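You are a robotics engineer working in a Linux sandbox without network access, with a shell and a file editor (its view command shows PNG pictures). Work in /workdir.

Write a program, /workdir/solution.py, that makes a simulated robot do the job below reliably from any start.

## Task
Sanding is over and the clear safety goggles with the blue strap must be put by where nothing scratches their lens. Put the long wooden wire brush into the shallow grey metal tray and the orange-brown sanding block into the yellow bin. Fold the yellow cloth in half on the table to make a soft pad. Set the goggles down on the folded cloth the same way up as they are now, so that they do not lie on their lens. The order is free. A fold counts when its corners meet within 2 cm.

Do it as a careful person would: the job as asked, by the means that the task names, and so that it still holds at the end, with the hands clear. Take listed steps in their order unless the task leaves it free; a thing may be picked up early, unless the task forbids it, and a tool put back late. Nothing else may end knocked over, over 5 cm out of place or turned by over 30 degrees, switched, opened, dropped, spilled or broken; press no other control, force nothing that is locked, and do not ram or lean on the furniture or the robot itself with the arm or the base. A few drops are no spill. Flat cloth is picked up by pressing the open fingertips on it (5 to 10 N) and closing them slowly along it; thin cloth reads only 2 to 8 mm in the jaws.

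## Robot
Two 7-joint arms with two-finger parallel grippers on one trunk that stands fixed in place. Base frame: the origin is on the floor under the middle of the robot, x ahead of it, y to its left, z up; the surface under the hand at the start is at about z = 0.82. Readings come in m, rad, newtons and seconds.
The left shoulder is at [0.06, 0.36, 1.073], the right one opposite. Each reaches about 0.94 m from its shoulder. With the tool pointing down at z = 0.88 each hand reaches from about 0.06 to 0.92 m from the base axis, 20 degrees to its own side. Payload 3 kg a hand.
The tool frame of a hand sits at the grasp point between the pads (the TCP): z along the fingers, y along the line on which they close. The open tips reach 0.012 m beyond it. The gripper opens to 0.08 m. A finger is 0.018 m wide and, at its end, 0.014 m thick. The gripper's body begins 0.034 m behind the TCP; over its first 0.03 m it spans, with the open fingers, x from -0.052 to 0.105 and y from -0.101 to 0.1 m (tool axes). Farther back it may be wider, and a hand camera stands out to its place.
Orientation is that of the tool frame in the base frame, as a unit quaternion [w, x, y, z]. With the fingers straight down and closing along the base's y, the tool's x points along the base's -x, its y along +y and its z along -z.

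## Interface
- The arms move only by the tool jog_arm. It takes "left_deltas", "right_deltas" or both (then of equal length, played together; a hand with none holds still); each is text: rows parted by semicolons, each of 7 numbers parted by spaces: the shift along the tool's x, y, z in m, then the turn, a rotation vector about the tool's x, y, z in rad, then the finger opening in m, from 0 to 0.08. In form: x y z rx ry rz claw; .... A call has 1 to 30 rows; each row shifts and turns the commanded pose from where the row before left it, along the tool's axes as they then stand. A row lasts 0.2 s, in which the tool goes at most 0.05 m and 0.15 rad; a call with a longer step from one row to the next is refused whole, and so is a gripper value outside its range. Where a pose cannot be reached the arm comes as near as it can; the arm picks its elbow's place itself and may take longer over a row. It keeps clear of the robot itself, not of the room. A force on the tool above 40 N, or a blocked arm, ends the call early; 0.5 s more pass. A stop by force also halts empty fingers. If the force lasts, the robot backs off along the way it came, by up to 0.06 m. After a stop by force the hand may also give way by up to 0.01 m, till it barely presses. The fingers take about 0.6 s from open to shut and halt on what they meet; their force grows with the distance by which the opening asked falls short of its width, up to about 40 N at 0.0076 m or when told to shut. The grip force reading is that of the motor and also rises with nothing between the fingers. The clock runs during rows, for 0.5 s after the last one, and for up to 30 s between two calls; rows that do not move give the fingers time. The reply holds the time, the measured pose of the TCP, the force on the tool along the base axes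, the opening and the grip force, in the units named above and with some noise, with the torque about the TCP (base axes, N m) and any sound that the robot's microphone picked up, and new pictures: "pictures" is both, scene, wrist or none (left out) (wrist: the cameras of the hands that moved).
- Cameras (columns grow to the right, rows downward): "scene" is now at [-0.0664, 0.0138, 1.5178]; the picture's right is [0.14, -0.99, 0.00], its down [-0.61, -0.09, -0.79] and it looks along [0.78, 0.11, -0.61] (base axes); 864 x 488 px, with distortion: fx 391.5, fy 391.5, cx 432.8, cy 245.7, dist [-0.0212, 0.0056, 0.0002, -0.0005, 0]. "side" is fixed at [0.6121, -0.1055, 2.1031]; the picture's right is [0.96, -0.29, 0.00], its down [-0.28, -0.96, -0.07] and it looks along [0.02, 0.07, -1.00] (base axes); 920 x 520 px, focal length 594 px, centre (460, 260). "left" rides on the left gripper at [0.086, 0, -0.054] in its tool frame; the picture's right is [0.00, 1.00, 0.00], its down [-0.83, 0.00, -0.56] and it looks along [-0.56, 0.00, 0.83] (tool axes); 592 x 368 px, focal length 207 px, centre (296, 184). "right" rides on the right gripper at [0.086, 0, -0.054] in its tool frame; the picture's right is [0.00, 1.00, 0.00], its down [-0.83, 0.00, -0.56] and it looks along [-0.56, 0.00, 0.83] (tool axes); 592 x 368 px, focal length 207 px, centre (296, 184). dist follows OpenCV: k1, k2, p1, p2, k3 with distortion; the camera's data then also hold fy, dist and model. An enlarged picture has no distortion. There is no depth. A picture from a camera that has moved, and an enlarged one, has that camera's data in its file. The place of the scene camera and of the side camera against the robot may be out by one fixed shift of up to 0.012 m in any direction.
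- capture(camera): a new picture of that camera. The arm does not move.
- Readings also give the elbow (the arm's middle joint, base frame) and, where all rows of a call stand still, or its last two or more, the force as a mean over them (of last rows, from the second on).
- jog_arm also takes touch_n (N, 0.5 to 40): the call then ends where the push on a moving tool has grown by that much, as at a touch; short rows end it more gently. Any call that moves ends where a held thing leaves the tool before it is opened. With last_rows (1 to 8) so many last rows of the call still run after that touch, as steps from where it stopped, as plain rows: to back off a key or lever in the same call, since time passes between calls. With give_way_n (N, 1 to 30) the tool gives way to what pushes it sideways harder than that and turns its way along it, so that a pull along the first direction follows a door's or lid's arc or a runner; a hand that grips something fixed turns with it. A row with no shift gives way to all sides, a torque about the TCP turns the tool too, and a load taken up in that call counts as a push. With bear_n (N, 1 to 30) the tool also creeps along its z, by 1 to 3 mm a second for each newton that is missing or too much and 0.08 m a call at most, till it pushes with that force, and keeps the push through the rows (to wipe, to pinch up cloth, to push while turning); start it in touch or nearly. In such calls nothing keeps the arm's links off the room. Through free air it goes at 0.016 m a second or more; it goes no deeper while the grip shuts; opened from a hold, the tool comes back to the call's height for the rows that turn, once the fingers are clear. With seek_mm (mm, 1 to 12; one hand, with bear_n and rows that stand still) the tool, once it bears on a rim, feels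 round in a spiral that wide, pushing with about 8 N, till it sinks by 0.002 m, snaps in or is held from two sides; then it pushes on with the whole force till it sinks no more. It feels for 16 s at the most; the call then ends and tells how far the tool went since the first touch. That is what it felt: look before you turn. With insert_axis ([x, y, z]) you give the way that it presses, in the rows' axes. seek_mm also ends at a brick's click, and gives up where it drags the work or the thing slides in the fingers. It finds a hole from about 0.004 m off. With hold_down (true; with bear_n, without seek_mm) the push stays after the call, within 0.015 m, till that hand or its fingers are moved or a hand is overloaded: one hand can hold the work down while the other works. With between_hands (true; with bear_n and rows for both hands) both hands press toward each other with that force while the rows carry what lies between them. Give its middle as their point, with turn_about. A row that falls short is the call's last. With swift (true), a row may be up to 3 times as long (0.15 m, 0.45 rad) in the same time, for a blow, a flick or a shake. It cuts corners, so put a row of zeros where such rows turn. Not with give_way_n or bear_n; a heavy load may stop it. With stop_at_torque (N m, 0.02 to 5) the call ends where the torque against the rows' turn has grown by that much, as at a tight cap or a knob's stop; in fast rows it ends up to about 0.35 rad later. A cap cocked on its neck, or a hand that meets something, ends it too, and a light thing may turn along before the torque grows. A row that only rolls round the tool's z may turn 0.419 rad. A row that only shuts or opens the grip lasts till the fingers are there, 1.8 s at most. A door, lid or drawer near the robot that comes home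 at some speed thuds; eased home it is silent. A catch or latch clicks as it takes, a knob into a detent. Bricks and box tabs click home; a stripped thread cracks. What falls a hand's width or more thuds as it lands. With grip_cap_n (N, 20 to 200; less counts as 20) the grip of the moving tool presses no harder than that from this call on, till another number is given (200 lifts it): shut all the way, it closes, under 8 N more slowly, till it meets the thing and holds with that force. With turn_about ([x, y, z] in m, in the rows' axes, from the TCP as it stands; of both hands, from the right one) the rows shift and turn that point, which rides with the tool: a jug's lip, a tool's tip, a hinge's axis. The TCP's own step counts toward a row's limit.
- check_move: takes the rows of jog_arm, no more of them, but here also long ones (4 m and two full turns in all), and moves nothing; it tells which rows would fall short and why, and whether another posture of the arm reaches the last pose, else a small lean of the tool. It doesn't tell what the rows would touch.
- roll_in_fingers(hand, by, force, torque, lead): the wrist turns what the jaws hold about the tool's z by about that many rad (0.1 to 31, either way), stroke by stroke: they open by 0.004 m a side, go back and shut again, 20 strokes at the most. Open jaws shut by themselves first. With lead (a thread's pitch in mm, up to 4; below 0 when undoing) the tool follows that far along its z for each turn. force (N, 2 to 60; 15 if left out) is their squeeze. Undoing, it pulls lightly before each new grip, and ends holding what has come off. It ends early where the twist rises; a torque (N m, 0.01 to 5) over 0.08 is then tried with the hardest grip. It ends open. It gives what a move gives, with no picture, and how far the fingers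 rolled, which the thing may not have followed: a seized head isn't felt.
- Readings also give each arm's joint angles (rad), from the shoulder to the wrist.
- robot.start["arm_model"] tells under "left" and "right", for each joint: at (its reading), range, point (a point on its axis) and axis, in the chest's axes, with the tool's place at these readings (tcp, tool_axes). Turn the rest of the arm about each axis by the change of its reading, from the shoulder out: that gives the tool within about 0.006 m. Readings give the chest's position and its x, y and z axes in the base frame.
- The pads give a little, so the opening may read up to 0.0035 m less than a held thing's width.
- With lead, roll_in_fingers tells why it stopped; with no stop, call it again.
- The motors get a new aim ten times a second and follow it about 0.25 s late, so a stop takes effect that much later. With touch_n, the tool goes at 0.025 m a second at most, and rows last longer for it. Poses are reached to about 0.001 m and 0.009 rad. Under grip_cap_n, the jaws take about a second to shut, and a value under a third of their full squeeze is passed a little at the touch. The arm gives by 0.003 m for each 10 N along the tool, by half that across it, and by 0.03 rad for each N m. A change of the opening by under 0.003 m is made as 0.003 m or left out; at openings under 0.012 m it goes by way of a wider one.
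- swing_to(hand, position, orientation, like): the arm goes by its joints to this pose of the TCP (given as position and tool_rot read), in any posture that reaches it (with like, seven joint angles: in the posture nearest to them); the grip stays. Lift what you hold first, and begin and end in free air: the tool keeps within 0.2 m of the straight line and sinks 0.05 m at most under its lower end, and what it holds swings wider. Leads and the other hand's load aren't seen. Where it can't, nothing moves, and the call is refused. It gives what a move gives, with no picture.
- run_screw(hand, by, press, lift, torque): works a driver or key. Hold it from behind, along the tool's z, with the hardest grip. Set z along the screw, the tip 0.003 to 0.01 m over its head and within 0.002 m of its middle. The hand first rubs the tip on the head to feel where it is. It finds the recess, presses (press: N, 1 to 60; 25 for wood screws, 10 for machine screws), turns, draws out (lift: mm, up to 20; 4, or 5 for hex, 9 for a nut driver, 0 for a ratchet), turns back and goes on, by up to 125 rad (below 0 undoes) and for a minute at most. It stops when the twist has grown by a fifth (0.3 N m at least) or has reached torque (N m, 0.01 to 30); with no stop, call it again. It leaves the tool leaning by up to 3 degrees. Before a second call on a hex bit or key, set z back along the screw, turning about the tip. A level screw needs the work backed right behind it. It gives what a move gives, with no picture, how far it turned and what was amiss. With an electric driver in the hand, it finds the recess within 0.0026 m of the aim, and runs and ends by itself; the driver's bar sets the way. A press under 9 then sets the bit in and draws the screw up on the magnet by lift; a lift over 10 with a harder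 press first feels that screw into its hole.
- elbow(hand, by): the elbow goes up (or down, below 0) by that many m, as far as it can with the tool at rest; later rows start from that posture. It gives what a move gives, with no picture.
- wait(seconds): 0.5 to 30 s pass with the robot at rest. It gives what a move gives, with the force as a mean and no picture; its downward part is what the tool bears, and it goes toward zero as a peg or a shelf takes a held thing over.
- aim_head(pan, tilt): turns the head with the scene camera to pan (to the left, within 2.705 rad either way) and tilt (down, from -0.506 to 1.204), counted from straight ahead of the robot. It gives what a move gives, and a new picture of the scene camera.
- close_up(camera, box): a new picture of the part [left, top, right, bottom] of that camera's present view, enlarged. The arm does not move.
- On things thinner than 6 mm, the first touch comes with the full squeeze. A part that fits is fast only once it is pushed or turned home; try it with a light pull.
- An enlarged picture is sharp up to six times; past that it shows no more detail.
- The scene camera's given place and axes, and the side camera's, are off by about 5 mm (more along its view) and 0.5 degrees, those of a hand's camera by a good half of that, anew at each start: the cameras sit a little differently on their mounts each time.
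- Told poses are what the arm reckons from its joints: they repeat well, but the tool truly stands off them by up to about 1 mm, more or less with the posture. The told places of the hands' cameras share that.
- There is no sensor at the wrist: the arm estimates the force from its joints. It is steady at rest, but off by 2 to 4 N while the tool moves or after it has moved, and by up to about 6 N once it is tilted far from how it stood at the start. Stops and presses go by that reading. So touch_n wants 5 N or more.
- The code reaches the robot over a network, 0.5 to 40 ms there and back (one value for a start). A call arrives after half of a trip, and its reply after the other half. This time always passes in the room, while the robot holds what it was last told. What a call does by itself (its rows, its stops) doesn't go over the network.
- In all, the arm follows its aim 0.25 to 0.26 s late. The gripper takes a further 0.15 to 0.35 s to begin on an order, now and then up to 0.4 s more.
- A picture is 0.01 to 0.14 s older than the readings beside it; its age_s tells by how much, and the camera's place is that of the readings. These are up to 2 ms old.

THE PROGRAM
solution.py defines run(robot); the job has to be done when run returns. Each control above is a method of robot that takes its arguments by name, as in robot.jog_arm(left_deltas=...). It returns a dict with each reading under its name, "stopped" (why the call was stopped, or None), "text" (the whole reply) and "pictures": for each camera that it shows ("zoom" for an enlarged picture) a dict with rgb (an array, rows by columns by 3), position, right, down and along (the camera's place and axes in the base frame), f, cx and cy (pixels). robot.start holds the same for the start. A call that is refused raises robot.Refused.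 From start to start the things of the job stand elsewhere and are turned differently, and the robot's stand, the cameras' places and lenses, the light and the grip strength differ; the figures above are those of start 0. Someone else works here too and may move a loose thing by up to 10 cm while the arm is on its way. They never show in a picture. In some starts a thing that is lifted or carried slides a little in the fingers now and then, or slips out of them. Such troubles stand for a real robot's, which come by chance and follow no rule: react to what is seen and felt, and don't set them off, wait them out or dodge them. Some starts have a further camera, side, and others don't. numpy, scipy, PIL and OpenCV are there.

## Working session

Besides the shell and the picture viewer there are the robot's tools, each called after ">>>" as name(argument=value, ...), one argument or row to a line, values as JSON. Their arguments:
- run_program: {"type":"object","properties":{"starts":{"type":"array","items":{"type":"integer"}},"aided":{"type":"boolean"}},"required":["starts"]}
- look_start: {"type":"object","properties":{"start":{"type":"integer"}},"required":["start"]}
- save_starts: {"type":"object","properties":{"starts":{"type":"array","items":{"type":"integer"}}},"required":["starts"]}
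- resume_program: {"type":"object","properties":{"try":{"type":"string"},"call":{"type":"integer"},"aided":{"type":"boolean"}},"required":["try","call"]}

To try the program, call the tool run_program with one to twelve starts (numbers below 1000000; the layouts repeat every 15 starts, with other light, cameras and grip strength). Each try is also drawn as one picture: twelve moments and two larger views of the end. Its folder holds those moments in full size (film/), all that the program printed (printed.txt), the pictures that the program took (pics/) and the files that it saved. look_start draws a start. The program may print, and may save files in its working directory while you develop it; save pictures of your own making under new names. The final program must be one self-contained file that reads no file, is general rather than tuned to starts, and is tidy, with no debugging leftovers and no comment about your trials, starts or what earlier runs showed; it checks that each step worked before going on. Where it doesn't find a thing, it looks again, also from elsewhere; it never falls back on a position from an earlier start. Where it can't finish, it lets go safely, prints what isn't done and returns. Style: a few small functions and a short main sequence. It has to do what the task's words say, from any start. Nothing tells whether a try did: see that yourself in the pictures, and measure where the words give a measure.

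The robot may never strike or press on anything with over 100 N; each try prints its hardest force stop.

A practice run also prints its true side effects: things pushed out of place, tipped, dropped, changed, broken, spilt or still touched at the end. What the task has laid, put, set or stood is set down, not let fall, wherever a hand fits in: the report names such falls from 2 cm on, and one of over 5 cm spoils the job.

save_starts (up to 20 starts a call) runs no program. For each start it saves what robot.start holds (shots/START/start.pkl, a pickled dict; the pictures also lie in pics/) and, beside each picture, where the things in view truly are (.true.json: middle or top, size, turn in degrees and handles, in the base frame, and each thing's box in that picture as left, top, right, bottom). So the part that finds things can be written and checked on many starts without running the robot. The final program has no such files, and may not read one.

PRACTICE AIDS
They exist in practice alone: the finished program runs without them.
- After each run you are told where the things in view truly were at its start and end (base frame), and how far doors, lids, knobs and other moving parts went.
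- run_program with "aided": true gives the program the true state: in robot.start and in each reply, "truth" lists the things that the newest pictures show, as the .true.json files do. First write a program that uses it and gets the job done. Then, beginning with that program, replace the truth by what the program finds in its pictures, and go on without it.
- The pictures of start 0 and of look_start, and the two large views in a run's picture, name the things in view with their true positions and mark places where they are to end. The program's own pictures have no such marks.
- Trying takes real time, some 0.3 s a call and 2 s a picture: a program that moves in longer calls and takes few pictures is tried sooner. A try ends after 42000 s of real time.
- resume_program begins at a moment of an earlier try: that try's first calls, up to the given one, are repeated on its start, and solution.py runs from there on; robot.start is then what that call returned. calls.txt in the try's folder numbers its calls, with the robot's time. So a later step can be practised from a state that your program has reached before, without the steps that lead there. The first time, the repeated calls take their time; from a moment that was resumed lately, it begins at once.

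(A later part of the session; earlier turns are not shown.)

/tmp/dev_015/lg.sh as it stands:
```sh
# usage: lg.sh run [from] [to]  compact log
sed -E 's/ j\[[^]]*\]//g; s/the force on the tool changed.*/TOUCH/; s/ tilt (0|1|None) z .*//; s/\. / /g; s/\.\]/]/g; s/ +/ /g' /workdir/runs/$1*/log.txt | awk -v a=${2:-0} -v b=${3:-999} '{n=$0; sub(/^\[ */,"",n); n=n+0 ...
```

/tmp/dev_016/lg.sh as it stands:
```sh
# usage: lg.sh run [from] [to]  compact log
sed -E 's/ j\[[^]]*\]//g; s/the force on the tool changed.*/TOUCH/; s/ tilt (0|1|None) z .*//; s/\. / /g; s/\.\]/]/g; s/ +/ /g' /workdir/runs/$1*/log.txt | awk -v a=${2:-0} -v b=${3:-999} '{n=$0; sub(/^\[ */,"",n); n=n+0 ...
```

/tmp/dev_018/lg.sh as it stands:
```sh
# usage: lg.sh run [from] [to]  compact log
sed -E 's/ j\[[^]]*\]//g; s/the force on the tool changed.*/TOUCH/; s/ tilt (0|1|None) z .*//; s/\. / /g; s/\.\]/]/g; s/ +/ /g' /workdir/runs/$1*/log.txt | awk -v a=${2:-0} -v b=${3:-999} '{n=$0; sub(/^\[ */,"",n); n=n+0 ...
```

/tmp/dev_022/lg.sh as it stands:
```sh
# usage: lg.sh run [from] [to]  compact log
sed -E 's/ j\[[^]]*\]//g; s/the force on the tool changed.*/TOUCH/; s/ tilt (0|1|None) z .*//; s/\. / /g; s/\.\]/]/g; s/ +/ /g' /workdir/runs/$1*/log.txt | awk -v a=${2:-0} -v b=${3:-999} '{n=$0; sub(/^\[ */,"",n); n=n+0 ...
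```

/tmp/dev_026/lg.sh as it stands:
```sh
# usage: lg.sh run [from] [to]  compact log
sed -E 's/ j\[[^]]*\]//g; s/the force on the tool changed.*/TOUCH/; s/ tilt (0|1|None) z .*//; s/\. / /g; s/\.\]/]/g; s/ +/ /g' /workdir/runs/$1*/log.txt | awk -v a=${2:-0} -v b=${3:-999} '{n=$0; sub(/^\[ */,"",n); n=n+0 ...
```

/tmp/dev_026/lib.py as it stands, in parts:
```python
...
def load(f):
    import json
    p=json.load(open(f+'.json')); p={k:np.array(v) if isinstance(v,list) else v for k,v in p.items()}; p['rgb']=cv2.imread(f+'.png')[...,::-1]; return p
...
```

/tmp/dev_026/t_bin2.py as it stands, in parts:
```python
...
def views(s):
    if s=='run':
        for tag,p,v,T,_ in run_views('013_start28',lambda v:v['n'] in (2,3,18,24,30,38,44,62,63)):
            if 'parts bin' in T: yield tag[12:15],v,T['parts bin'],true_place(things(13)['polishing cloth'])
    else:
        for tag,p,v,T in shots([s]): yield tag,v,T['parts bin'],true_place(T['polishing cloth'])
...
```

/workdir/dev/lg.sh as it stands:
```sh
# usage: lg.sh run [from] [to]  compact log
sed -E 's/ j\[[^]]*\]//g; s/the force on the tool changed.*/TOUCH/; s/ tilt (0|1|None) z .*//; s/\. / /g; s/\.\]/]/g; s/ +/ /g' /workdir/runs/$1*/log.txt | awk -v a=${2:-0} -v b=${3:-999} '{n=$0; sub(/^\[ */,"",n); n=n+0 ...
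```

```bash
cd /workdir; grep -n "MOVED\|FOLDGAP" runs/027_start*/log.txt | cut -c1-200; sh dev/lg.sh 027_start225 0 85
```

```text
runs/027_start15/log.txt:122:[ 58 143.5]   ** MOVED wire brush [0.814, 0.041, 0.84] -> [0.831, 0.053, 0.839] 20.0 0
runs/027_start15/log.txt:199:[ 92 215.7]   ** MOVED polishing cloth [0.601, 0.032, 0.822] -> [0.493, 0.031, 0.901] None None
runs/027_start15/log.txt:202:[ 94 221.9]   ** MOVED polishing cloth [0.492, 0.031, 0.901] -> [0.652, 0.031, 0.826] None None
runs/027_start15/log.txt:210:[ 98 225.4]    FOLDGAP 0 true [ 4. 24. 24.  4.]
runs/027_start225/log.txt:25:[ 10  31.8]   ** MOVED sanding block [0.88, -0.091, 0.837] -> [0.946, -0.104, 0.837] -29.0 0
runs/027_start225/log.txt:58:[ 26  75.3]   ** MOVED sanding block [0.946, -0.104, 0.837] -> [0.851, -0.131, 0.837] -29.0 0
runs/027_start225/log.txt:136:[ 65 175.2]   ** MOVED plug tray [0.644, -0.3, 0.837] -> [0.534, -0.377, 0.837] 97.0 0
runs/027_start225/log.txt:231:[107 253.3]   ** MOVED polishing cloth [0.594, 0.028, 0.822] -> [0.486, 0.039, 0.902] None None
runs/027_start225/log.txt:234:[109 259.6]   ** MOVED polishing cloth [0.485, 0.039, 0.902] -> [0.64, 0.023, 0.825] None None
runs/027_start225/log.txt:242:[113 263.1]    FOLDGAP 4 true [4. 5. 5. 4.]
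runs/027_start30/log.txt:151:[ 79 196.8]   ** MOVED plug tray [0.644, -0.303, 0.837] -> [0.616, -0.326, 0.837] 103.0 0
runs/027_start30/log.txt:155:[ 80 198.6]   ** MOVED plug tray [0.616, -0.326, 0.837] -> [0.573, -0.295, 0.893] 89.0 1
runs/027_start30/log.txt:161:[ 84 203.0]   ** MOVED plug tray [0.574, -0.295, 0.893] -> [0.573, -0.294, 0.856] 89.0 1
runs/027_start30/log.txt:163:[ 85 205.7]   ** MOVED plug tray [0.573, -0.294, 0.856] -> [0.573, -0.295, 0.839] 89.0 1
runs/027_start30/log.txt:201:[101 235.0]   ** MOVED polishing cloth [0.601, 0.031, 0.822] -> [0.494, 0.033, 0.903] None None
runs/027_start30/log.txt:204:[103 241.3]   ** MOVED polishing cloth [0.493, 0.032, 0.903] -> [0.646, 0.029, 0.825] None None
runs/027_start30/log.txt:212:[107 244.8]    FOLDGAP 7 true [5. 5. 5. 5.]
runs/027_start30/log.txt:267:[136 313.9]   ** MOVED safety goggles [0.584, 0.349, 0.857] -> [0.552, 0.331, 0.857] 114.0 1
[ 1 1.6] lx5 440 240 1220 ypr -0 -10 0 w80.0 F[2, -1, -2] | rx5 460 -270 1220 ypr -0 -10 0 w80.0 F[0, 0, 0] 
[ 2 1.6] view left
[ 3 1.6] view right
[ 3 1.6] fit cloth 0.98 [592 33] -2 err [-6 2] -2
[ 3 1.6] fit cloth 0.98 [594 28] -1 err [-5 -3] -1
[ 3 1.6] fit bin 0.86 [ 881 -354] -152 err [-15 11] 5
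[ 3 1.6] fit bin 0.91 [ 889 -362] -156 err [-7 3] 1
[ 3 1.6] fit tray 0.70 [ 641 -302] -90 err [-3 -2] 0
[ 3 1.6] fit block 0.92 [876 -92] -31 err [-4 -1] -1
[ 3 1.6] fit block 0.83 [881 -91] -29 err [1 0] 1
[ 3 1.6] fit brush 0.81 [846 220] 51 err [-6 -3] -0
[ 3 1.6] fit brush 0.83 [850 222] 51 err [-2 -1] -0
[ 3 1.6] fit goggles 0.73 [604 326] 110 err [-5 -4] -1
[ 3 1.6] fit goggles 0.53 [604 317] 105 err [ -5 -13] -6
[ 3 1.6] plan_taking cost 5.7 right s-24 855 -80 846 ypr -31 -12 10 r0.706 0.1s
[ 4 20.1] lx10 440 560 1200 ypr -34 -0 -0 w80.0 F[0, 0, 0] 
[ 5 24.0] rx16 855 -78 977 ypr -30 -12 10 w80.0 F[0, 0, 0] 
[ 6 24.0] view right
[ 6 24.0] fit block 0.99 [878 -90] -31 err [-2 1] -1
[ 6 24.0] plan_taking cost 6.8 right s-36 847 -72 846 ypr -31 -12 10 r0.701 0.1s
[ 7 25.3] rx2 847 -72 976 ypr -31 -12 10 w80.0 F[0, 1, 0] 
[ 8 25.3] view right
[ 8 25.3] fit block 1.00 [878 -91] -30 err [-2 0] 0
[ 9 26.4] rx2 847 -73 976 ypr -30 -12 10 w80.0 F[0, -1, 1] 
[ 10 31.8] ** MOVED sanding block [0.88, -0.091, 0.837] -> [0.946, -0.104, 0.837] -29.0 0
[ 10 31.8] rx24 847 -72 866 ypr -30 -12 10 w80.0 F[-1, 0, -1] {'touch_n': 8} 
[ 11 34.7] rx12 848 -73 846 ypr -30 -12 10 w80.0 F[0, 0, 1] {'touch_n': 5} 
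[ 12 36.5] rx2 848 -73 846 ypr -30 -12 10 w0.0 F[0, 0, 1] {'grip_cap_n': 200} 
[ 12 36.5] take TROUBLE the jaws missed the block
[ 13 38.2] rx2 848 -73 846 ypr -30 -12 10 w80.0 F[0, 0, 0] 
[ 14 40.1] rx7 848 -73 976 ypr -30 -12 10 w80.0 F[0, 0, 1] 
[ 14 40.1] let_go done []
[ 15 44.1] lx16 440 240 1220 ypr 0 -10 0 w80.0 F[3, 1, 0] | rx16 460 -270 1219 ypr 0 -10 0 w80.0 F[-1, 0, 1] 
[ 16 44.1] view left
[ 17 44.1] view right
[ 17 44.1] fit brush 0.78 [846 220] 51 err [-6 -3] -0
[ 17 44.1] fit brush 0.84 [850 224] 51 err [-2 1] 0
[ 17 44.1] fit goggles 0.73 [604 326] 111 err [-5 -4] 0
[ 17 44.1] fit goggles 0.53 [604 318] 105 err [ -5 -12] -6
[ 17 44.1] fit tray 0.36 [ 640 -297] -90 err [-4 3] 0
[ 17 44.1] fit tray 0.74 [ 641 -302] -90 err [-3 -2] 0
[ 17 44.1] fit cloth 0.98 [593 33] -2 err [-6 2] -2
[ 17 44.1] fit cloth 0.98 [594 28] -1 err [-5 -3] -1
[ 17 44.1] fit block 0.86 [ 942 -105] -30 err [-4 -1] -1
[ 17 44.1] fit block 0.89 [ 946 -104] -30 err [1 0] -1
[ 17 44.1] fit bin 0.86 [ 882 -355] -152 err [-15 10] 5
[ 17 44.1] fit bin 0.91 [ 889 -362] -156 err [-7 3] 1
[ 17 44.1] plan_taking cost 9.4 right s-8 937 -106 873 ypr -165 45 0 r0.714 0.7s
[ 18 51.2] lx10 440 560 1199 ypr -34 -0 -0 w80.0 F[1, 1, 2] 
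[ 19 57.8] rx30 698 -177 1017 ypr -177 41 0 w80.0 F[-1, -1, 0] 
[ 20 60.2] rx9 937 -106 1004 ypr -165 45 -0 w80.0 F[0, -1, 0] 
[ 21 60.2] view right
[ 21 60.2] fit block 1.03 [ 949 -101] -30 err [3 3] -1
[ 22 61.5] rx3 920 -90 1001 ypr -180 45 0 w12.3 F[0, -1, 0] 
[ 23 67.3] rx26 920 -90 878 ypr -180 45 0 w12.3 F[-1, -2, 0] {'touch_n': 8} 
[ 24 69.4] rx12 921 -90 870 ypr -180 45 0 w12.3 F[-1, -1, 1] {'touch_n': 5} stopped in row 8 (right hand): TOUCH
[ 25 71.0] rx8 920 -90 870 ypr 180 45 -0 w12.3 F[-1, -1, 1] {'touch_n': 8} stopped in row 5 (right hand): TOUCH
[ 26 75.3] ** MOVED sanding block [0.946, -0.104, 0.837] -> [0.851, -0.131, 0.837] -29.0 0
[ 26 75.3] rx19 825 -117 870 ypr 180 45 -0 w12.2 F[1, 0, 6] 
[ 27 77.2] rx7 823 -116 996 ypr 180 45 0 w12.3 F[0, 0, 0] 
[ 27 77.2] drag done ['block']
[ 28 77.2] view right
[ 28 77.2] fit block 0.84 [ 856 -128] -30 err [6 3] -1
[ 28 77.2] plan_taking cost 3.4 right s-24 835 -116 843 ypr -30 -12 5 r0.686 0.2s
[ 29 84.2] rx30 708 -155 978 ypr 19 2 4 w12.3 F[-1, -1, -1] 
[ 30 87.4] rx13 836 -115 972 ypr -30 -12 5 w12.3 F[0, 0, -1] 
[ 31 87.4] view right
[ 31 87.4] fit block 1.00 [ 848 -131] -29 err [-2 0] 0
[ 32 89.0] rx2 826 -120 974 ypr -29 -12 5 w80.0 F[0, 0, 0] 
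[ 33 94.4] rx24 827 -119 864 ypr -28 -12 5 w80.0 F[0, 0, 0] {'touch_n': 8} 
[ 34 97.3] rx12 826 -120 843 ypr -28 -12 5 w80.0 F[0, 0, -1] {'touch_n': 5} 
[ 35 99.0] rx2 827 -120 843 ypr -28 -12 5 w67.3 F[2, -1, 0] {'grip_cap_n': 200} 
[ 35 99.0] take done ['block']
[ 35 99.0] plan_putting cost 2.9 right s-24 858 -363 849 ypr 24 -12 0 r0.673 0.0s
[ 36 101.2] rx13 843 -257 967 ypr 1 -12 2 w16.9 F[0, -1, 0] stopped in row 8 (right hand): the held thing left the tool; the commanded pose is now the
[ 36 101.2] put TROUBLE it slipped out of the jaws
[ 37 102.2] rx2 843 -256 967 ypr 1 -12 2 w0.0 F[-2, -1, 0] 
[ 38 103.9] rx2 843 -256 967 ypr 1 -12 2 w80.0 F[-2, -1, 0] 
[ 38 103.9] let_go done []
[ 39 107.6] lx15 440 240 1220 ypr 0 -10 -0 w80.0 F[3, 2, 0] | rx15 460 -270 1220 ypr -0 -10 0 w80.0 F[-1, 0, 0] 
[ 40 107.6] view left
[ 41 107.6] view right
[ 41 107.6] fit brush 0.78 [847 220] 51 
[ 41 107.6] fit brush 0.82 [850 222] 51 
[ 41 107.6] fit goggles 0.77 [604 325] 111 
[ 41 107.6] fit goggles 0.53 [604 318] 105 
[ 41 107.6] fit tray 0.69 [ 641 -302] -90 
[ 41 107.6] fit cloth 0.98 [593 33] -2 
[ 41 107.6] fit cloth 0.99 [594 29] -2 
[ 41 107.6] fit BLOCK0 0.77 [ 823 -116] 23 
[ 41 107.6] fit BLOCK0 0.75 [ 836 -139] -14 
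[ 41 107.6] fit BLOCK1 0.92 [ 855 -135] 13 
[ 41 107.6] fit BLOCK1 0.95 [ 859 -133] 5 
[ 41 107.6] fit bin 0.87 [ 882 -356] -152 
[ 41 107.6] fit bin 0.92 [ 889 -363] -156 
[ 41 107.6] plan_taking cost 3.2 right s-24 835 -136 843 ypr 5 -12 0 r0.680 0.1s
[ 42 114.9] lx10 441 560 1201 ypr -34 0 -0 w80.0 F[2, 0, 2] 
[ 43 118.5] rx15 834 -134 972 ypr 5 -12 0 w80.0 F[0, -1, -1] 
[ 44 118.5] view right
[ 44 118.5] fit bin 0.62 [ 890 -366] -158 
[ 44 118.5] fit BLOCK0 0.67 [ 837 -137] 36 
[ 44 118.5] fit BLOCK1 1.00 [ 858 -133] 11 
[ 45 120.8] rx2 836 -137 974 ypr 11 -12 -0 w80.0 F[0, 0, 0] 
[ 46 126.2] rx24 833 -138 863 ypr 11 -12 -0 w80.0 F[-1, -1, 0] {'touch_n': 8} 
[ 47 128.9] rx11 834 -138 843 ypr 11 -12 0 w80.0 F[0, 0, 0] {'touch_n': 5} 
[ 48 130.8] rx2 834 -138 843 ypr 11 -12 0 w66.3 F[0, 0, 0] {'grip_cap_n': 200} 
[ 48 130.8] take done ['block']
[ 48 130.8] plan_putting cost 2.8 right s-24 853 -353 849 ypr 24 -12 0 r0.668 0.0s
[ 49 133.6] rx11 853 -353 967 ypr 23 -12 -0 w66.3 F[-1, 0, -1] 
[ 50 133.6] view right HELD block at [-20 -0 6] yaw 2 tilt 180
[ 50 133.6] fit bin 0.70 [ 896 -368] -157 err [-1 -2] 1
[ 50 133.6] plan_putting cost 2.8 right s-24 865 -368 849 ypr 23 -12 0 r0.680 0.0s
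[ 51 136.6] rx7 865 -368 966 ypr 23 -12 -0 w66.3 F[-1, 0, -2] 
[ 52 141.6] rx22 865 -368 865 ypr 22 -12 0 w66.3 F[0, -1, -1] {'touch_n': 8} 
[ 53 144.1] rx11 865 -368 854 ypr 22 -12 0 w66.3 F[-1, 0, 0] {'touch_n': 5} stopped in row 10 (right hand): TOUCH
[ 54 145.6] rx5 865 -368 854 ypr 23 -12 0 w66.3 F[-1, 0, 0] {'touch_n': 8} stopped in row 5 (right hand): TOUCH
[ 55 146.8] rx2 865 -368 852 ypr 23 -12 0 w80.0 F[-1, 0, 1] 
[ 56 148.7] rx7 865 -368 979 ypr 23 -12 -0 w80.0 F[-1, 0, 0] 
[ 56 148.7] put done ['right']
[ 57 148.7] view right
[ 57 148.7] fit BLOCK0 0.57 [ 891 -352] 111 err [ 7 10] 87 tilt 173 z [0.824, 0.867]
[ 57 148.7] fit BLOCK1 0.76 [ 904 -355] 28 err [20 7] 4 tilt 173 z [0.824, 0.867]
[ 57 148.7] fit bin 0.90 [ 898 -367] -158 err [ 1 -1] 0
[ 57 148.7] put_away done ['block']
[ 57 148.7] plan_taking cost 3.5 left s-53 817 181 845 ypr 51 -15 0 r0.669 0.1s
[ 58 154.8] rx18 439 -619 1200 ypr 34 -0 0 w80.0 F[-1, 0, 0] 
[ 59 158.8] lx17 817 181 975 ypr 50 -15 0 w80.0 F[3, 1, 0] 
[ 60 158.8] view left
[ 60 158.8] fit brush 0.67 [850 221] 50 err [-2 -2] -1
[ 61 160.1] lx2 817 181 975 ypr 50 -15 0 w80.0 F[3, 1, 0] 
[ 62 165.5] lx24 815 179 865 ypr 51 -15 -0 w80.0 F[2, 1, 0] {'touch_n': 8} 
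[ 63 168.4] lx12 817 180 845 ypr 50 -15 0 w80.0 F[2, 1, 0] {'touch_n': 5} 
[ 64 170.0] lx2 817 181 845 ypr 50 -15 0 w27.9 F[1, 1, 0] {'grip_cap_n': 200} 
[ 64 170.0] take done ['brush']
[ 64 170.0] plan_putting cost 2.5 left s-53 641 -248 849 ypr -90 -15 8 r0.701 0.0s
[ 65 175.2] ** MOVED plug tray [0.644, -0.3, 0.837] -> [0.534, -0.377, 0.837] 97.0 0
[ 65 175.2] lx23 640 -248 905 ypr -90 -15 8 w27.2 F[2, 2, -1] 
[ 66 175.2] view left HELD brush at [-61 11 44] yaw 5 tilt 15
[ 67 175.2] view right HELD brush at [-61 11 44] yaw 5 tilt 15
[ 67 175.2] fit tray 0.40 [ 533 -381] -83 err [-1 -4] 0
[ 67 175.2] plan_putting cost 2.5 left s-53 641 -248 849 ypr -90 -15 8 r0.701 0.0s
[ 68 177.5] lx5 641 -248 906 ypr -90 -15 8 w27.2 F[1, 3, -1] 
[ 69 179.9] lx9 642 -248 869 ypr -90 -15 8 w27.2 F[-1, 3, 4] {'touch_n': 8} 
[ 70 181.1] lx13 641 -248 866 ypr -90 -15 8 w27.2 F[2, 1, -2] {'touch_n': 5} stopped in row 3 (left hand): TOUCH
[ 71 182.5] lx11 642 -248 865 ypr -90 -15 8 w27.2 F[1, 0, -1] {'touch_n': 8} stopped in row 5 (left hand): TOUCH
[ 72 184.3] lx2 641 -248 866 ypr -90 -15 8 w79.6 F[2, 1, 0] 
[ 73 186.0] lx6 641 -249 979 ypr -90 -15 8 w79.8 F[3, 0, 0] 
[ 73 186.0] put done ['left']
[ 74 186.0] view left
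[ 74 186.0] fit brush 0.59 [ 644 -312] -86 err [0 8] 0
[ 74 186.0] fit BRUSH0 0.78 [ 639 -324] -86 err [-4 -4] -0
[ 75 186.0] view right
[ 75 186.0] fit tray 0.47 [ 523 -385] -80 err [-1 -4] 0
[ 76 191.8] lx20 441 241 1219 ypr -0 -10 -0 w79.8 F[0, 1, 1] | rx20 459 -270 1220 ypr -0 -10 -0 w80.0 F[0, 0, 0] 
[ 77 191.8] view left
[ 78 191.8] view right
[ 78 191.8] fit goggles 0.81 [604 326] 111 err [-5 -4] 0
[ 78 191.8] fit goggles 0.53 [604 318] 105 err [ -5 -12] -6
[ 78 191.8] fit bin 0.77 [ 883 -357] -153 err [-14 9] 5
[ 78 191.8] fit bin 0.86 [ 890 -363] -156 err [-7 3] 2
[ 78 191.8] fit cloth 0.97 [585 30] -7 err [-6 2] -7
[ 78 191.8] fit cloth 0.98 [587 26] -6 err [-4 -2] -6
[ 78 191.8] fit block 0.38 [ 888 -351] -29 err [ 4 11] -53 tilt 173 z [0.824, 0.867]
[ 78 191.8] fit BLOCK0 0.61 [ 882 -342] -9 err [-2 20] -33 tilt 173 z [0.824, 0.867]
[ 78 191.8] fit BLOCK0 0.45 [ 896 -342] -33 err [12 20] -57 tilt 173 z [0.824, 0.867]
[ 78 191.8] fit BLOCK1 0.81 [ 901 -370] 21 err [17 -8] -3 tilt 173 z [0.824, 0.867]
[ 78 191.8] fit BLOCK1 0.54 [ 908 -341] -18 err [24 21] -42 tilt 173 z [0.824, 0.867]
[ 78 191.8] fit brush 0.68 [ 643 -321] -85 err [-0 -1] 1
[ 78 191.8] fit tray 0.40 [ 512 -341] -80 err [-12 40] 0
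[ 78 191.8] fit tray 0.72 [ 521 -382] -79 err [-3 -1] 1
[ 78 191.8] plan_taking cost 6.6 right s0 643 -321 860 ypr 95 0 16 r0.557 0.4s
[ 79 199.4] lx9 441 560 1201 ypr -35 0 0 w79.8 F[2, 2, -1] 
[ 80 203.5] rx18 643 -320 989 ypr 95 -0 16 w80.0 F[0, -1, 0] 
[ 81 203.5] view right
[ 81 203.5] fit tray 0.59 [ 528 -385] -80 err [ 4 -4] 0
[ 81 203.5] fit brush 0.81 [ 646 -325] -86 err [ 3 -5] 0
[ 82 205.0] rx2 647 -325 990 ypr 95 -0 16 w80.0 F[-1, 0, 0] 
[ 83 210.4] rx24 646 -325 880 ypr 94 -0 16 w80.0 F[0, 1, 1] {'touch_n': 8} 
[ 84 213.3] rx12 647 -325 859 ypr 94 0 16 w80.0 F[0, 0, 0] {'touch_n': 5} 
[ 85 214.8] rx2 647 -325 859 ypr 94 0 16 w29.6 F[1, 0, 0] {'grip_cap_n': 200} 
[ 85 214.8] take done ['brush']
[ 85 214.8] plan_putting cost 0.4 right s0 521 -382 863 ypr 77 0 0 r0.374 0.0s
```

View /workdir/runs/027_start225/film.png

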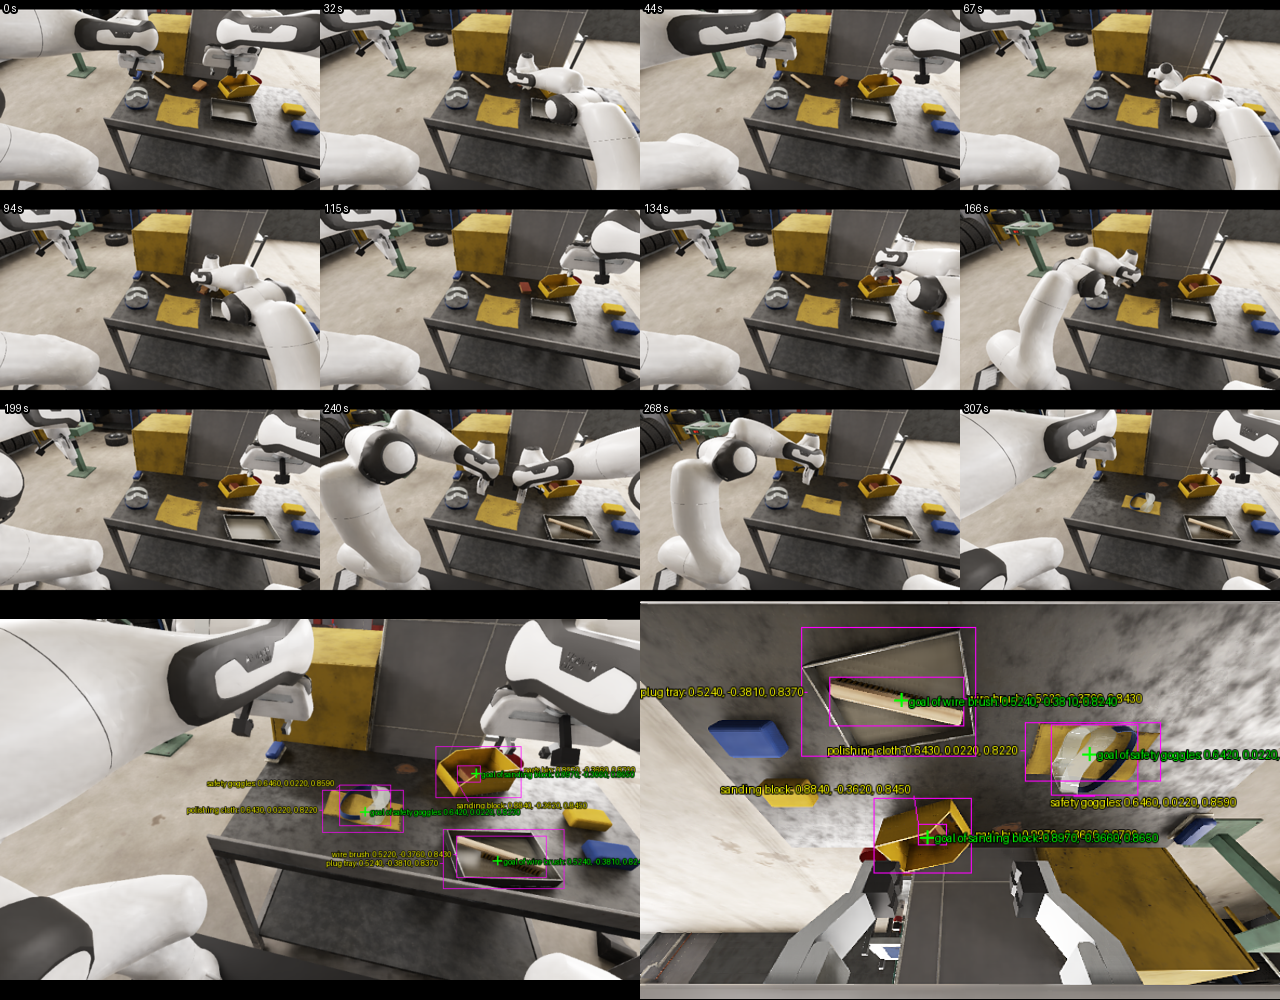

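```bash
cd /workdir; sh dev/lg.sh 027_start30 52 92 | grep -v " fit \(cloth\|goggles\|bin\|BLOCK\|block\)"; echo ======; sh dev/lg.sh 027_start15 80 119 | grep -v " fit \(tray\|brush\|BRUSH\|bin\|BLOCK\|block\)"
```

```text
[ 52 134.1] lx2 800 154 975 ypr 50 -15 -0 w80.0 F[-2, 1, 3] 
[ 53 139.5] lx24 801 155 866 ypr 51 -16 -0 w80.0 F[1, 0, 2] {'touch_n': 8} 
[ 54 142.4] lx12 800 154 845 ypr 51 -15 -0 w80.0 F[0, -1, 3] {'touch_n': 5} 
[ 55 144.4] lx2 800 154 845 ypr 51 -15 -0 w28.0 F[0, -1, 3] {'grip_cap_n': 200} 
[ 55 144.4] take done ['brush']
[ 55 144.4] plan_putting cost 1.6 left s-80 643 -225 849 ypr -90 -15 8 r0.686 0.0s
[ 56 149.6] lx23 644 -226 904 ypr -90 -15 8 w27.0 F[-1, 0, 1] 
[ 57 149.6] view left HELD brush at [-90 5 29] yaw -0 tilt 9
[ 57 149.6] fit tray 0.36 [ 643 -298] -91 err [-1 2] -1
[ 58 149.6] view right HELD brush at [-90 5 29] yaw -0 tilt 9
[ 58 149.6] fit tray 0.46 [ 649 -303] -90 err [ 5 -3] -0
[ 58 149.6] plan_putting cost 1.6 left s-80 643 -225 849 ypr -90 -15 8 r0.686 0.0s
[ 59 151.8] lx5 644 -225 906 ypr -90 -15 8 w27.0 F[-2, -1, 2] 
[ 60 154.6] lx9 644 -225 870 ypr -90 -15 8 w27.2 F[-3, -2, 5] {'touch_n': 8} stopped in row 9 (left hand): TOUCH
[ 61 155.8] lx13 644 -225 869 ypr -90 -15 8 w27.2 F[-1, -1, 3] {'touch_n': 5} stopped in row 3 (left hand): TOUCH
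[ 62 157.4] lx13 645 -225 868 ypr -90 -16 8 w27.2 F[-1, -2, 0] {'touch_n': 8} stopped in row 5 (left hand): TOUCH
[ 62 157.4] plan_putting cost 3.2 left s-80 656 -227 849 ypr -78 -15 8 r0.695 0.0s
[ 63 158.8] lx4 655 -228 905 ypr -78 -14 8 w27.2 F[1, -1, 4] 
[ 64 158.8] view left HELD brush at [-91 4 20] yaw -1 tilt 10
[ 64 158.8] fit tray 0.37 [ 642 -301] -91 err [-2 1] -1
[ 65 158.8] view right HELD brush at [-91 4 19] yaw -1 tilt 10
[ 65 158.8] plan_putting cost 3.2 left s-80 656 -227 849 ypr -78 -15 8 r0.695 0.0s
[ 66 161.0] lx5 656 -226 905 ypr -78 -15 8 w27.2 F[-4, -1, 2] 
[ 67 163.5] lx9 657 -228 867 ypr -78 -15 8 w27.2 F[-2, -1, 5] {'touch_n': 8} 
[ 68 164.6] lx12 657 -227 867 ypr -78 -15 8 w27.2 F[-3, 0, 4] {'touch_n': 5} stopped in row 3 (left hand): TOUCH
[ 69 167.4] lx12 657 -228 856 ypr -78 -15 8 w27.2 F[-1, -1, 4] {'touch_n': 8} stopped in row 11 (left hand): TOUCH
[ 70 169.1] lx2 656 -228 856 ypr -78 -15 8 w79.8 F[-1, -1, 3] 
[ 71 170.8] lx6 656 -228 980 ypr -78 -15 8 w79.8 F[-2, -1, 2] 
[ 71 170.8] put done ['left']
[ 72 170.8] view left
[ 72 170.8] fit brush 0.82 [ 681 -323] -78 err [-1 -6] -1 tilt 3 z [0.82, 0.869]
[ 72 170.8] fit tray 0.62 [ 642 -301] -90 err [-2 2] -0
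[ 72 170.8] plan_taking cost 6.0 right s80 698 -402 845 ypr 102 0 0 r0.551 0.3s
[ 73 177.2] lx24 440 560 1200 ypr -34 0 -0 w79.8 F[-1, 0, 3] 
[ 74 180.2] rx12 698 -401 975 ypr 102 -0 0 w79.8 F[0, 0, 2] 
[ 75 180.2] view right
[ 75 180.2] fit tray 0.45 [ 645 -300] -90 err [1 3] 0
[ 75 180.2] fit brush 0.82 [ 684 -315] -77 err [2 2] 0 tilt 3 z [0.82, 0.869]
[ 76 182.8] rx2 703 -393 975 ypr 103 0 -0 w79.8 F[1, 0, 1] 
[ 77 188.2] rx24 703 -393 865 ypr 104 -0 0 w79.8 F[2, 0, 2] {'touch_n': 8} 
[ 78 191.1] rx12 703 -393 845 ypr 104 -0 0 w79.8 F[0, 0, 0] {'touch_n': 5} 
[ 79 196.8] ** MOVED plug tray [0.644, -0.303, 0.837] -> [0.616, -0.326, 0.837] 103.0 0
[ 79 196.8] rx2 703 -393 846 ypr 103 0 0 w29.7 F[0, 0, -1] {'grip_cap_n': 200} 
[ 79 196.8] take done ['brush']
[ 79 196.8] plan_putting cost 1.2 right s80 642 -381 849 ypr 90 0 0 r0.494 0.0s
[ 80 198.6] ** MOVED plug tray [0.616, -0.326, 0.837] -> [0.573, -0.295, 0.893] 89.0 1
[ 80 198.6] rx6 642 -381 903 ypr 90 0 -0 w29.7 F[0, 0, -4] 
[ 81 198.6] view right HELD brush at [-80 4 1] yaw 1 tilt 4
[ 82 198.6] view left HELD brush at [-80 4 2] yaw 1 tilt 4
[ 82 198.6] plan_putting cost 1.2 right s80 642 -381 849 ypr 90 0 0 r0.494 0.0s
[ 83 200.7] rx4 642 -381 903 ypr 90 0 0 w29.7 F[0, 0, -4] 
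[ 84 203.0] ** MOVED plug tray [0.574, -0.295, 0.893] -> [0.573, -0.294, 0.856] 89.0 1
[ 84 203.0] rx9 641 -380 866 ypr 90 -0 -0 w29.5 F[2, 0, -2] {'touch_n': 8} 
[ 85 205.7] ** MOVED plug tray [0.573, -0.294, 0.856] -> [0.573, -0.295, 0.839] 89.0 1
[ 85 205.7] rx11 641 -381 848 ypr 90 -0 0 w29.7 F[1, 0, -2] {'touch_n': 5} 
[ 86 207.3] rx2 641 -382 848 ypr 90 -0 0 w80.0 F[1, 0, 1] 
[ 87 209.2] rx7 640 -380 980 ypr 90 -0 0 w80.0 F[0, 0, 1] 
[ 87 209.2] put done ['right']
[ 88 209.2] view right
[ 88 209.2] fit brush 0.78 [ 640 -301] -91 err [3 1] 1
[ 88 209.2] fit tray 0.47 [ 573 -296] -91 err [0 0] 0
[ 88 209.2] put_away done ['brush']
[ 89 213.3] lx15 438 240 1219 ypr -0 -10 0 w79.8 F[-2, -2, 1] | rx15 459 -269 1219 ypr -0 -10 -0 w80.0 F[0, -1, 2] 
[ 90 213.3] view left
[ 91 213.3] view right
[ 91 213.3] fit tray 0.36 [ 568 -306] -92 err [ -5 -10] -1
[ 91 213.3] fit tray 0.50 [ 571 -300] -90 err [-2 -4] 1
[ 91 213.3] fit brush 0.41 [ 638 -321] -90 err [ 1 -19] 2
[ 91 213.3] fit brush 0.74 [ 642 -305] -91 err [ 5 -3] 1
[ 92 220.8] lx15 597 131 976 ypr -91 0 -0 w59.7 F[-1, 0, 0] | rx15 591 -80 976 ypr 88 0 -0 w60.0 F[1, 0, 1] 
======
[ 80 194.5] lx19 440 240 1220 ypr 0 -10 0 w79.6 F[1, -1, -1] | rx19 460 -269 1220 ypr -0 -10 0 w79.9 F[0, 0, 1] 
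[ 81 194.5] view left
[ 82 194.5] view right
[ 82 194.5] fit goggles 0.86 [600 322] 110 err [-9 -8] -1
[ 82 194.5] fit goggles 0.54 [610 314] 103 err [ 1 -16] -8
[ 82 194.5] fit cloth 0.98 [589 28] -2 err [-10 -4] -2
[ 82 194.5] fit cloth 0.97 [597 28] -2 err [-2 -4] -2
[ 83 202.0] lx15 593 132 977 ypr -92 0 -0 w59.6 F[1, -1, 0] | rx15 586 -77 976 ypr 88 0 -0 w60.0 F[0, -1, -1] 
[ 84 202.0] view left
[ 84 202.0] corners [[731.0, 157.0], [471.0, 166.0]] err [[-5.0, 1.0], [-2.0, 3.0]]
[ 85 202.0] view right
[ 85 202.0] corners [[728.0, -104.0], [469.0, -94.0]] err [[-4.0, 1.0], [0.0, 4.0]]
[ 86 203.4] lx4 601 137 911 ypr -91 -0 0 w59.6 F[0, 0, -1] | rx4 600 -74 911 ypr 89 0 -0 w60.0 F[1, 0, 1] 
[ 87 207.1] lx16 601 137 837 ypr -91 0 0 w59.6 F[-1, 0, 1] | rx16 600 -74 837 ypr 90 -0 0 w60.0 F[-1, 0, 1] {'touch_n': 8} 
[ 88 208.7] lx5 602 136 834 ypr -91 0 0 w59.6 F[-2, 1, 8] | rx5 600 -73 834 ypr 90 -0 -0 w60.0 F[-2, -1, 8] {'bear_n': 8} 
[ 89 211.4] lx11 603 136 834 ypr -90 0 0 w6.6 F[0, -2, 8] | rx11 600 -72 834 ypr 90 -0 -0 w2.6 F[0, 0, 8] {'bear_n': 8, 'grip_cap_n': 200} 
[ 90 211.4] view left
[ 90 211.4] corners [[706.0, 158.0], [498.0, 165.0]] err [[-4.0, 2.0], [-4.0, 3.0]]
[ 91 211.4] view right
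[ 91 211.4] corners [[704.0, -103.0], [501.0, -95.0]] err [[-3.0, 1.0], [1.0, 2.0]]
[ 91 211.4] pinch done []
[ 92 215.7] ** MOVED polishing cloth [0.601, 0.032, 0.822] -> [0.493, 0.031, 0.901] None None
[ 92 215.7] lx18 491 138 963 ypr -90 1 -1 w2.5 F[0, -1, -1] | rx18 489 -73 963 ypr 90 -0 0 w2.6 F[0, 0, 1] 
[ 93 216.6] lx2 491 138 963 ypr -90 1 -1 w2.5 F[0, -1, -1] | rx2 490 -73 962 ypr 90 -0 0 w2.6 F[0, 0, 1] 
[ 94 221.9] ** MOVED polishing cloth [0.492, 0.031, 0.901] -> [0.652, 0.031, 0.826] None None
[ 94 221.9] lx24 691 135 846 ypr -90 -0 0 w2.5 F[-1, 0, 0] | rx24 689 -76 845 ypr 90 0 -0 w2.6 F[-1, 0, 2] 
[ 95 223.7] lx2 691 135 846 ypr -90 -0 0 w50.0 F[-1, 0, 0] | rx2 689 -76 845 ypr 90 0 0 w50.5 F[-1, 0, 1] 
[ 96 225.4] lx6 692 136 981 ypr -90 -0 -0 w50.0 F[0, -1, 0] | rx6 689 -75 981 ypr 90 0 0 w50.5 F[1, -1, 1] 
[ 97 225.4] view left
[ 97 225.4] corners [[716.0, 160.0], [585.0, 163.0]] err [[105.0, -2.0], [-2.0, 4.0]]
[ 98 225.4] view right
[ 98 225.4] corners [[706.0, -91.0], [584.0, -95.0]] err [[119.0, 4.0], [0.0, 2.0]]
[ 98 225.4] FOLDGAP 0 true [ 4 24 24 4]
[ 98 225.4] fold done []
[ 98 225.4] plan_taking cost 0.0 left s0 653 342 886 ypr -70 0 0 r0.506 0.0s
[ 99 229.8] rx18 437 -619 1199 ypr 34 -0 -0 w50.5 F[0, -1, 1] 
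[100 231.9] lx7 653 342 1017 ypr -70 0 -0 w50.0 F[-1, 0, 0] 
[101 231.9] view left
[101 231.9] fit goggles 0.91 [605 333] 110 err [-4 3] -1
[102 233.4] lx2 659 353 1015 ypr -69 0 -0 w70.1 F[0, 0, 0] 
[103 238.5] lx23 659 352 905 ypr -69 -0 0 w70.1 F[0, 0, 0] {'touch_n': 8} 
[104 241.3] lx11 659 353 886 ypr -70 0 0 w70.1 F[0, 1, 1] {'touch_n': 5} 
[105 243.4] lx2 659 353 886 ypr -70 0 0 w43.6 F[0, 1, 1] {'grip_cap_n': 20} 
[105 243.4] take done ['goggles']
[105 243.4] plan_putting cost 0.0 left s0 647 -23 890 ypr 179 0 0 r0.613 0.0s
[106 247.6] lx18 646 -22 911 ypr 179 -0 0 w43.6 F[0, -1, -2] 
[107 247.6] view left HELD goggles at [ 1 -58 30] yaw -3 tilt 1
[108 247.6] view right HELD goggles at [ -0 -58 30] yaw -3 tilt 1
[108 247.6] fit pad 0.40 [650 34] 1 err [-1 2] 1
[108 247.6] plan_putting cost 0.0 left s0 647 -23 890 ypr 179 0 0 r0.613 0.0s
[109 249.3] lx3 647 -23 911 ypr 179 0 -0 w43.6 F[0, 0, -2] 
[110 250.2] lx2 646 -23 906 ypr 178 -0 -0 w43.6 F[1, 0, -2] {'touch_n': 8} 
[111 253.3] lx11 647 -22 889 ypr 179 -0 -0 w43.6 F[0, 0, 2] {'touch_n': 5} stopped in row 11 (left hand): TOUCH
[112 254.8] lx2 647 -22 889 ypr 179 -0 -0 w69.6 F[0, 0, 1] 
[113 256.8] lx7 646 -24 1020 ypr 179 -0 -0 w69.6 F[0, -1, 0] 
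[113 256.8] put done ['left']
[114 256.8] view left
[114 256.8] fit goggles 0.76 [652 40] -5 err [4 4] -1
[114 256.8] fit pad 0.68 [664 35] 2 err [6 4] 2
[114 256.8] put_away done ['goggles']
[115 263.2] lx26 440 241 1218 ypr 0 -10 -0 w69.6 F[1, -2, -1] | rx26 460 -270 1220 ypr 0 -10 -0 w50.5 F[-1, -1, 1] 
[116 263.2] view left
[117 263.2] view right
[117 263.2] fit goggles 0.57 [638 33] -6 err [-10 -3] -2
[117 263.2] fit goggles 0.61 [646 31] -4 err [-2 -5] 0
[117 263.2] fit pad 0.60 [652 26] 0 err [-6 -5] 0
[117 263.2] fit pad 0.50 [661 28] 3 err [ 3 -3] 3
[117 263.2] put_away done ['block']
[117 263.2] put_away done ['brush']
[117 263.2] fold done []
[117 263.2] put_away done ['goggles']
[118 263.2] view left
[119 263.2] view right
[119 263.2] fit goggles 0.57 [639 34] -6 err [-9 -2] -2
[119 263.2] fit goggles 0.61 [646 31] -4 err [-2 -5] 0
[119 263.2] fit pad 0.60 [652 26] 0 err [-6 -5] 0
[119 263.2] fit pad 0.50 [660 27] 3 err [ 2 -4] 3
```

```bash
cd /workdir; python3 - <<'EOF'
import pickle,glob,cv2,numpy as np
V=pickle.load(open('runs/027_start15/views.pkl','rb'))
fs=sorted(f for f in glob.glob('runs/027_start15/pics/*.png') if not f.split('/')[-1].startswith('000'))
sel=[f for v,f in zip(V,fs) if v['n'] in (84,85,90,91,97,98)]
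ims=[cv2.resize(cv2.imread(f),None,fx=1.25,fy=1.25,interpolation=cv2.INTER_CUBIC) for f in sel]
cv2.imwrite('/tmp/c15.png',np.vstack([np.hstack(ims[i:i+2]) for i in range(0,6,2)]))
for v in V:
    if v['n'] in (84,90,97,107,114): print(v['n'],v['truth'].get('polishing cloth',{}).get('own_corners'))
EOF
echo; grep -h "HELD brush" runs/0{1[4-9],2}*/log.txt | grep -o "view [a-z]* HELD brush at .*" | wc -l; grep -H "bear_n': 8, 'grip_cap_n'" runs/0{1[2-9],2}*/log.txt | sed -E 's/.*runs.([0-9]+_start[0-9]+).*lx11 .* w([0-9.]+) .*rx11 .* w([0-9.]+) .*/\1 \2 \3/' | awk '$2>3||$3>3||$2<2||$3<2' | awk '$2<20'; grep -c "bear_n': 8, 'grip_cap_n'" runs/0{1[2-9],2}*/log.txt | awk -F: '{s+=$2}END{print s" strokes"}'; grep -H FOLDGAP runs/0{1[2-9],2}*/log.txt | sed -E 's/runs.//; s/.log.txt:.*FOLDGAP//' | tr -d '[].' | awk '{m=0; for(i=4;i<=7;i++) if($i>m)m=$i; n++; if(m>8) print} END{print n" folds"}'
```

```text
84 [[0.732, -0.105, 0.821], [0.736, 0.156, 0.821], [0.473, 0.163, 0.821], [0.469, -0.098, 0.821]]
90 [[0.707, -0.104, 0.821], [0.71, 0.156, 0.821], [0.502, 0.162, 0.821], [0.5, -0.097, 0.821]]
97 [[0.587, -0.095, 0.821], [0.611, 0.162, 0.821], [0.587, 0.159, 0.821], [0.584, -0.097, 0.823]]
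107 [[0.587, -0.095, 0.821], [0.611, 0.162, 0.821], [0.587, 0.159, 0.821], [0.584, -0.097, 0.823]]
114 [[0.602, -0.1, 0.821], [0.615, 0.159, 0.821], [0.583, 0.154, 0.821], [0.606, -0.105, 0.822]]

80
013_start28 6.3 2.5
014_start26 3.6 3.4
015_start26 4.2 4.4
015_start33 2.6 3.1
015_start37 2.7 3.1
015_start38 3.2 3.2
015_start38 5.5 4.6
016_start39 5.2 3.2
016_start40 2.7 5.3
016_start44 6.0 2.4
016_start46 2.5 5.7
016_start50 3.0 3.8
016_start56 5.8 5.6
017_start57 4.1 4.9
018_start59 2.3 5.2
018_start60 4.3 2.5
018_start62 3.2 2.4
018_start63 7.0 2.6
018_start66 3.2 2.5
018_start67 5.5 4.4
018_start69 5.4 5.8
027_start15 6.6 2.6
44 strokes
018_start59 -2 true  2 12 12  2
018_start60 4 true  2 11 11  2
027_start15 0 true  4 24 24  4
38 folds
```

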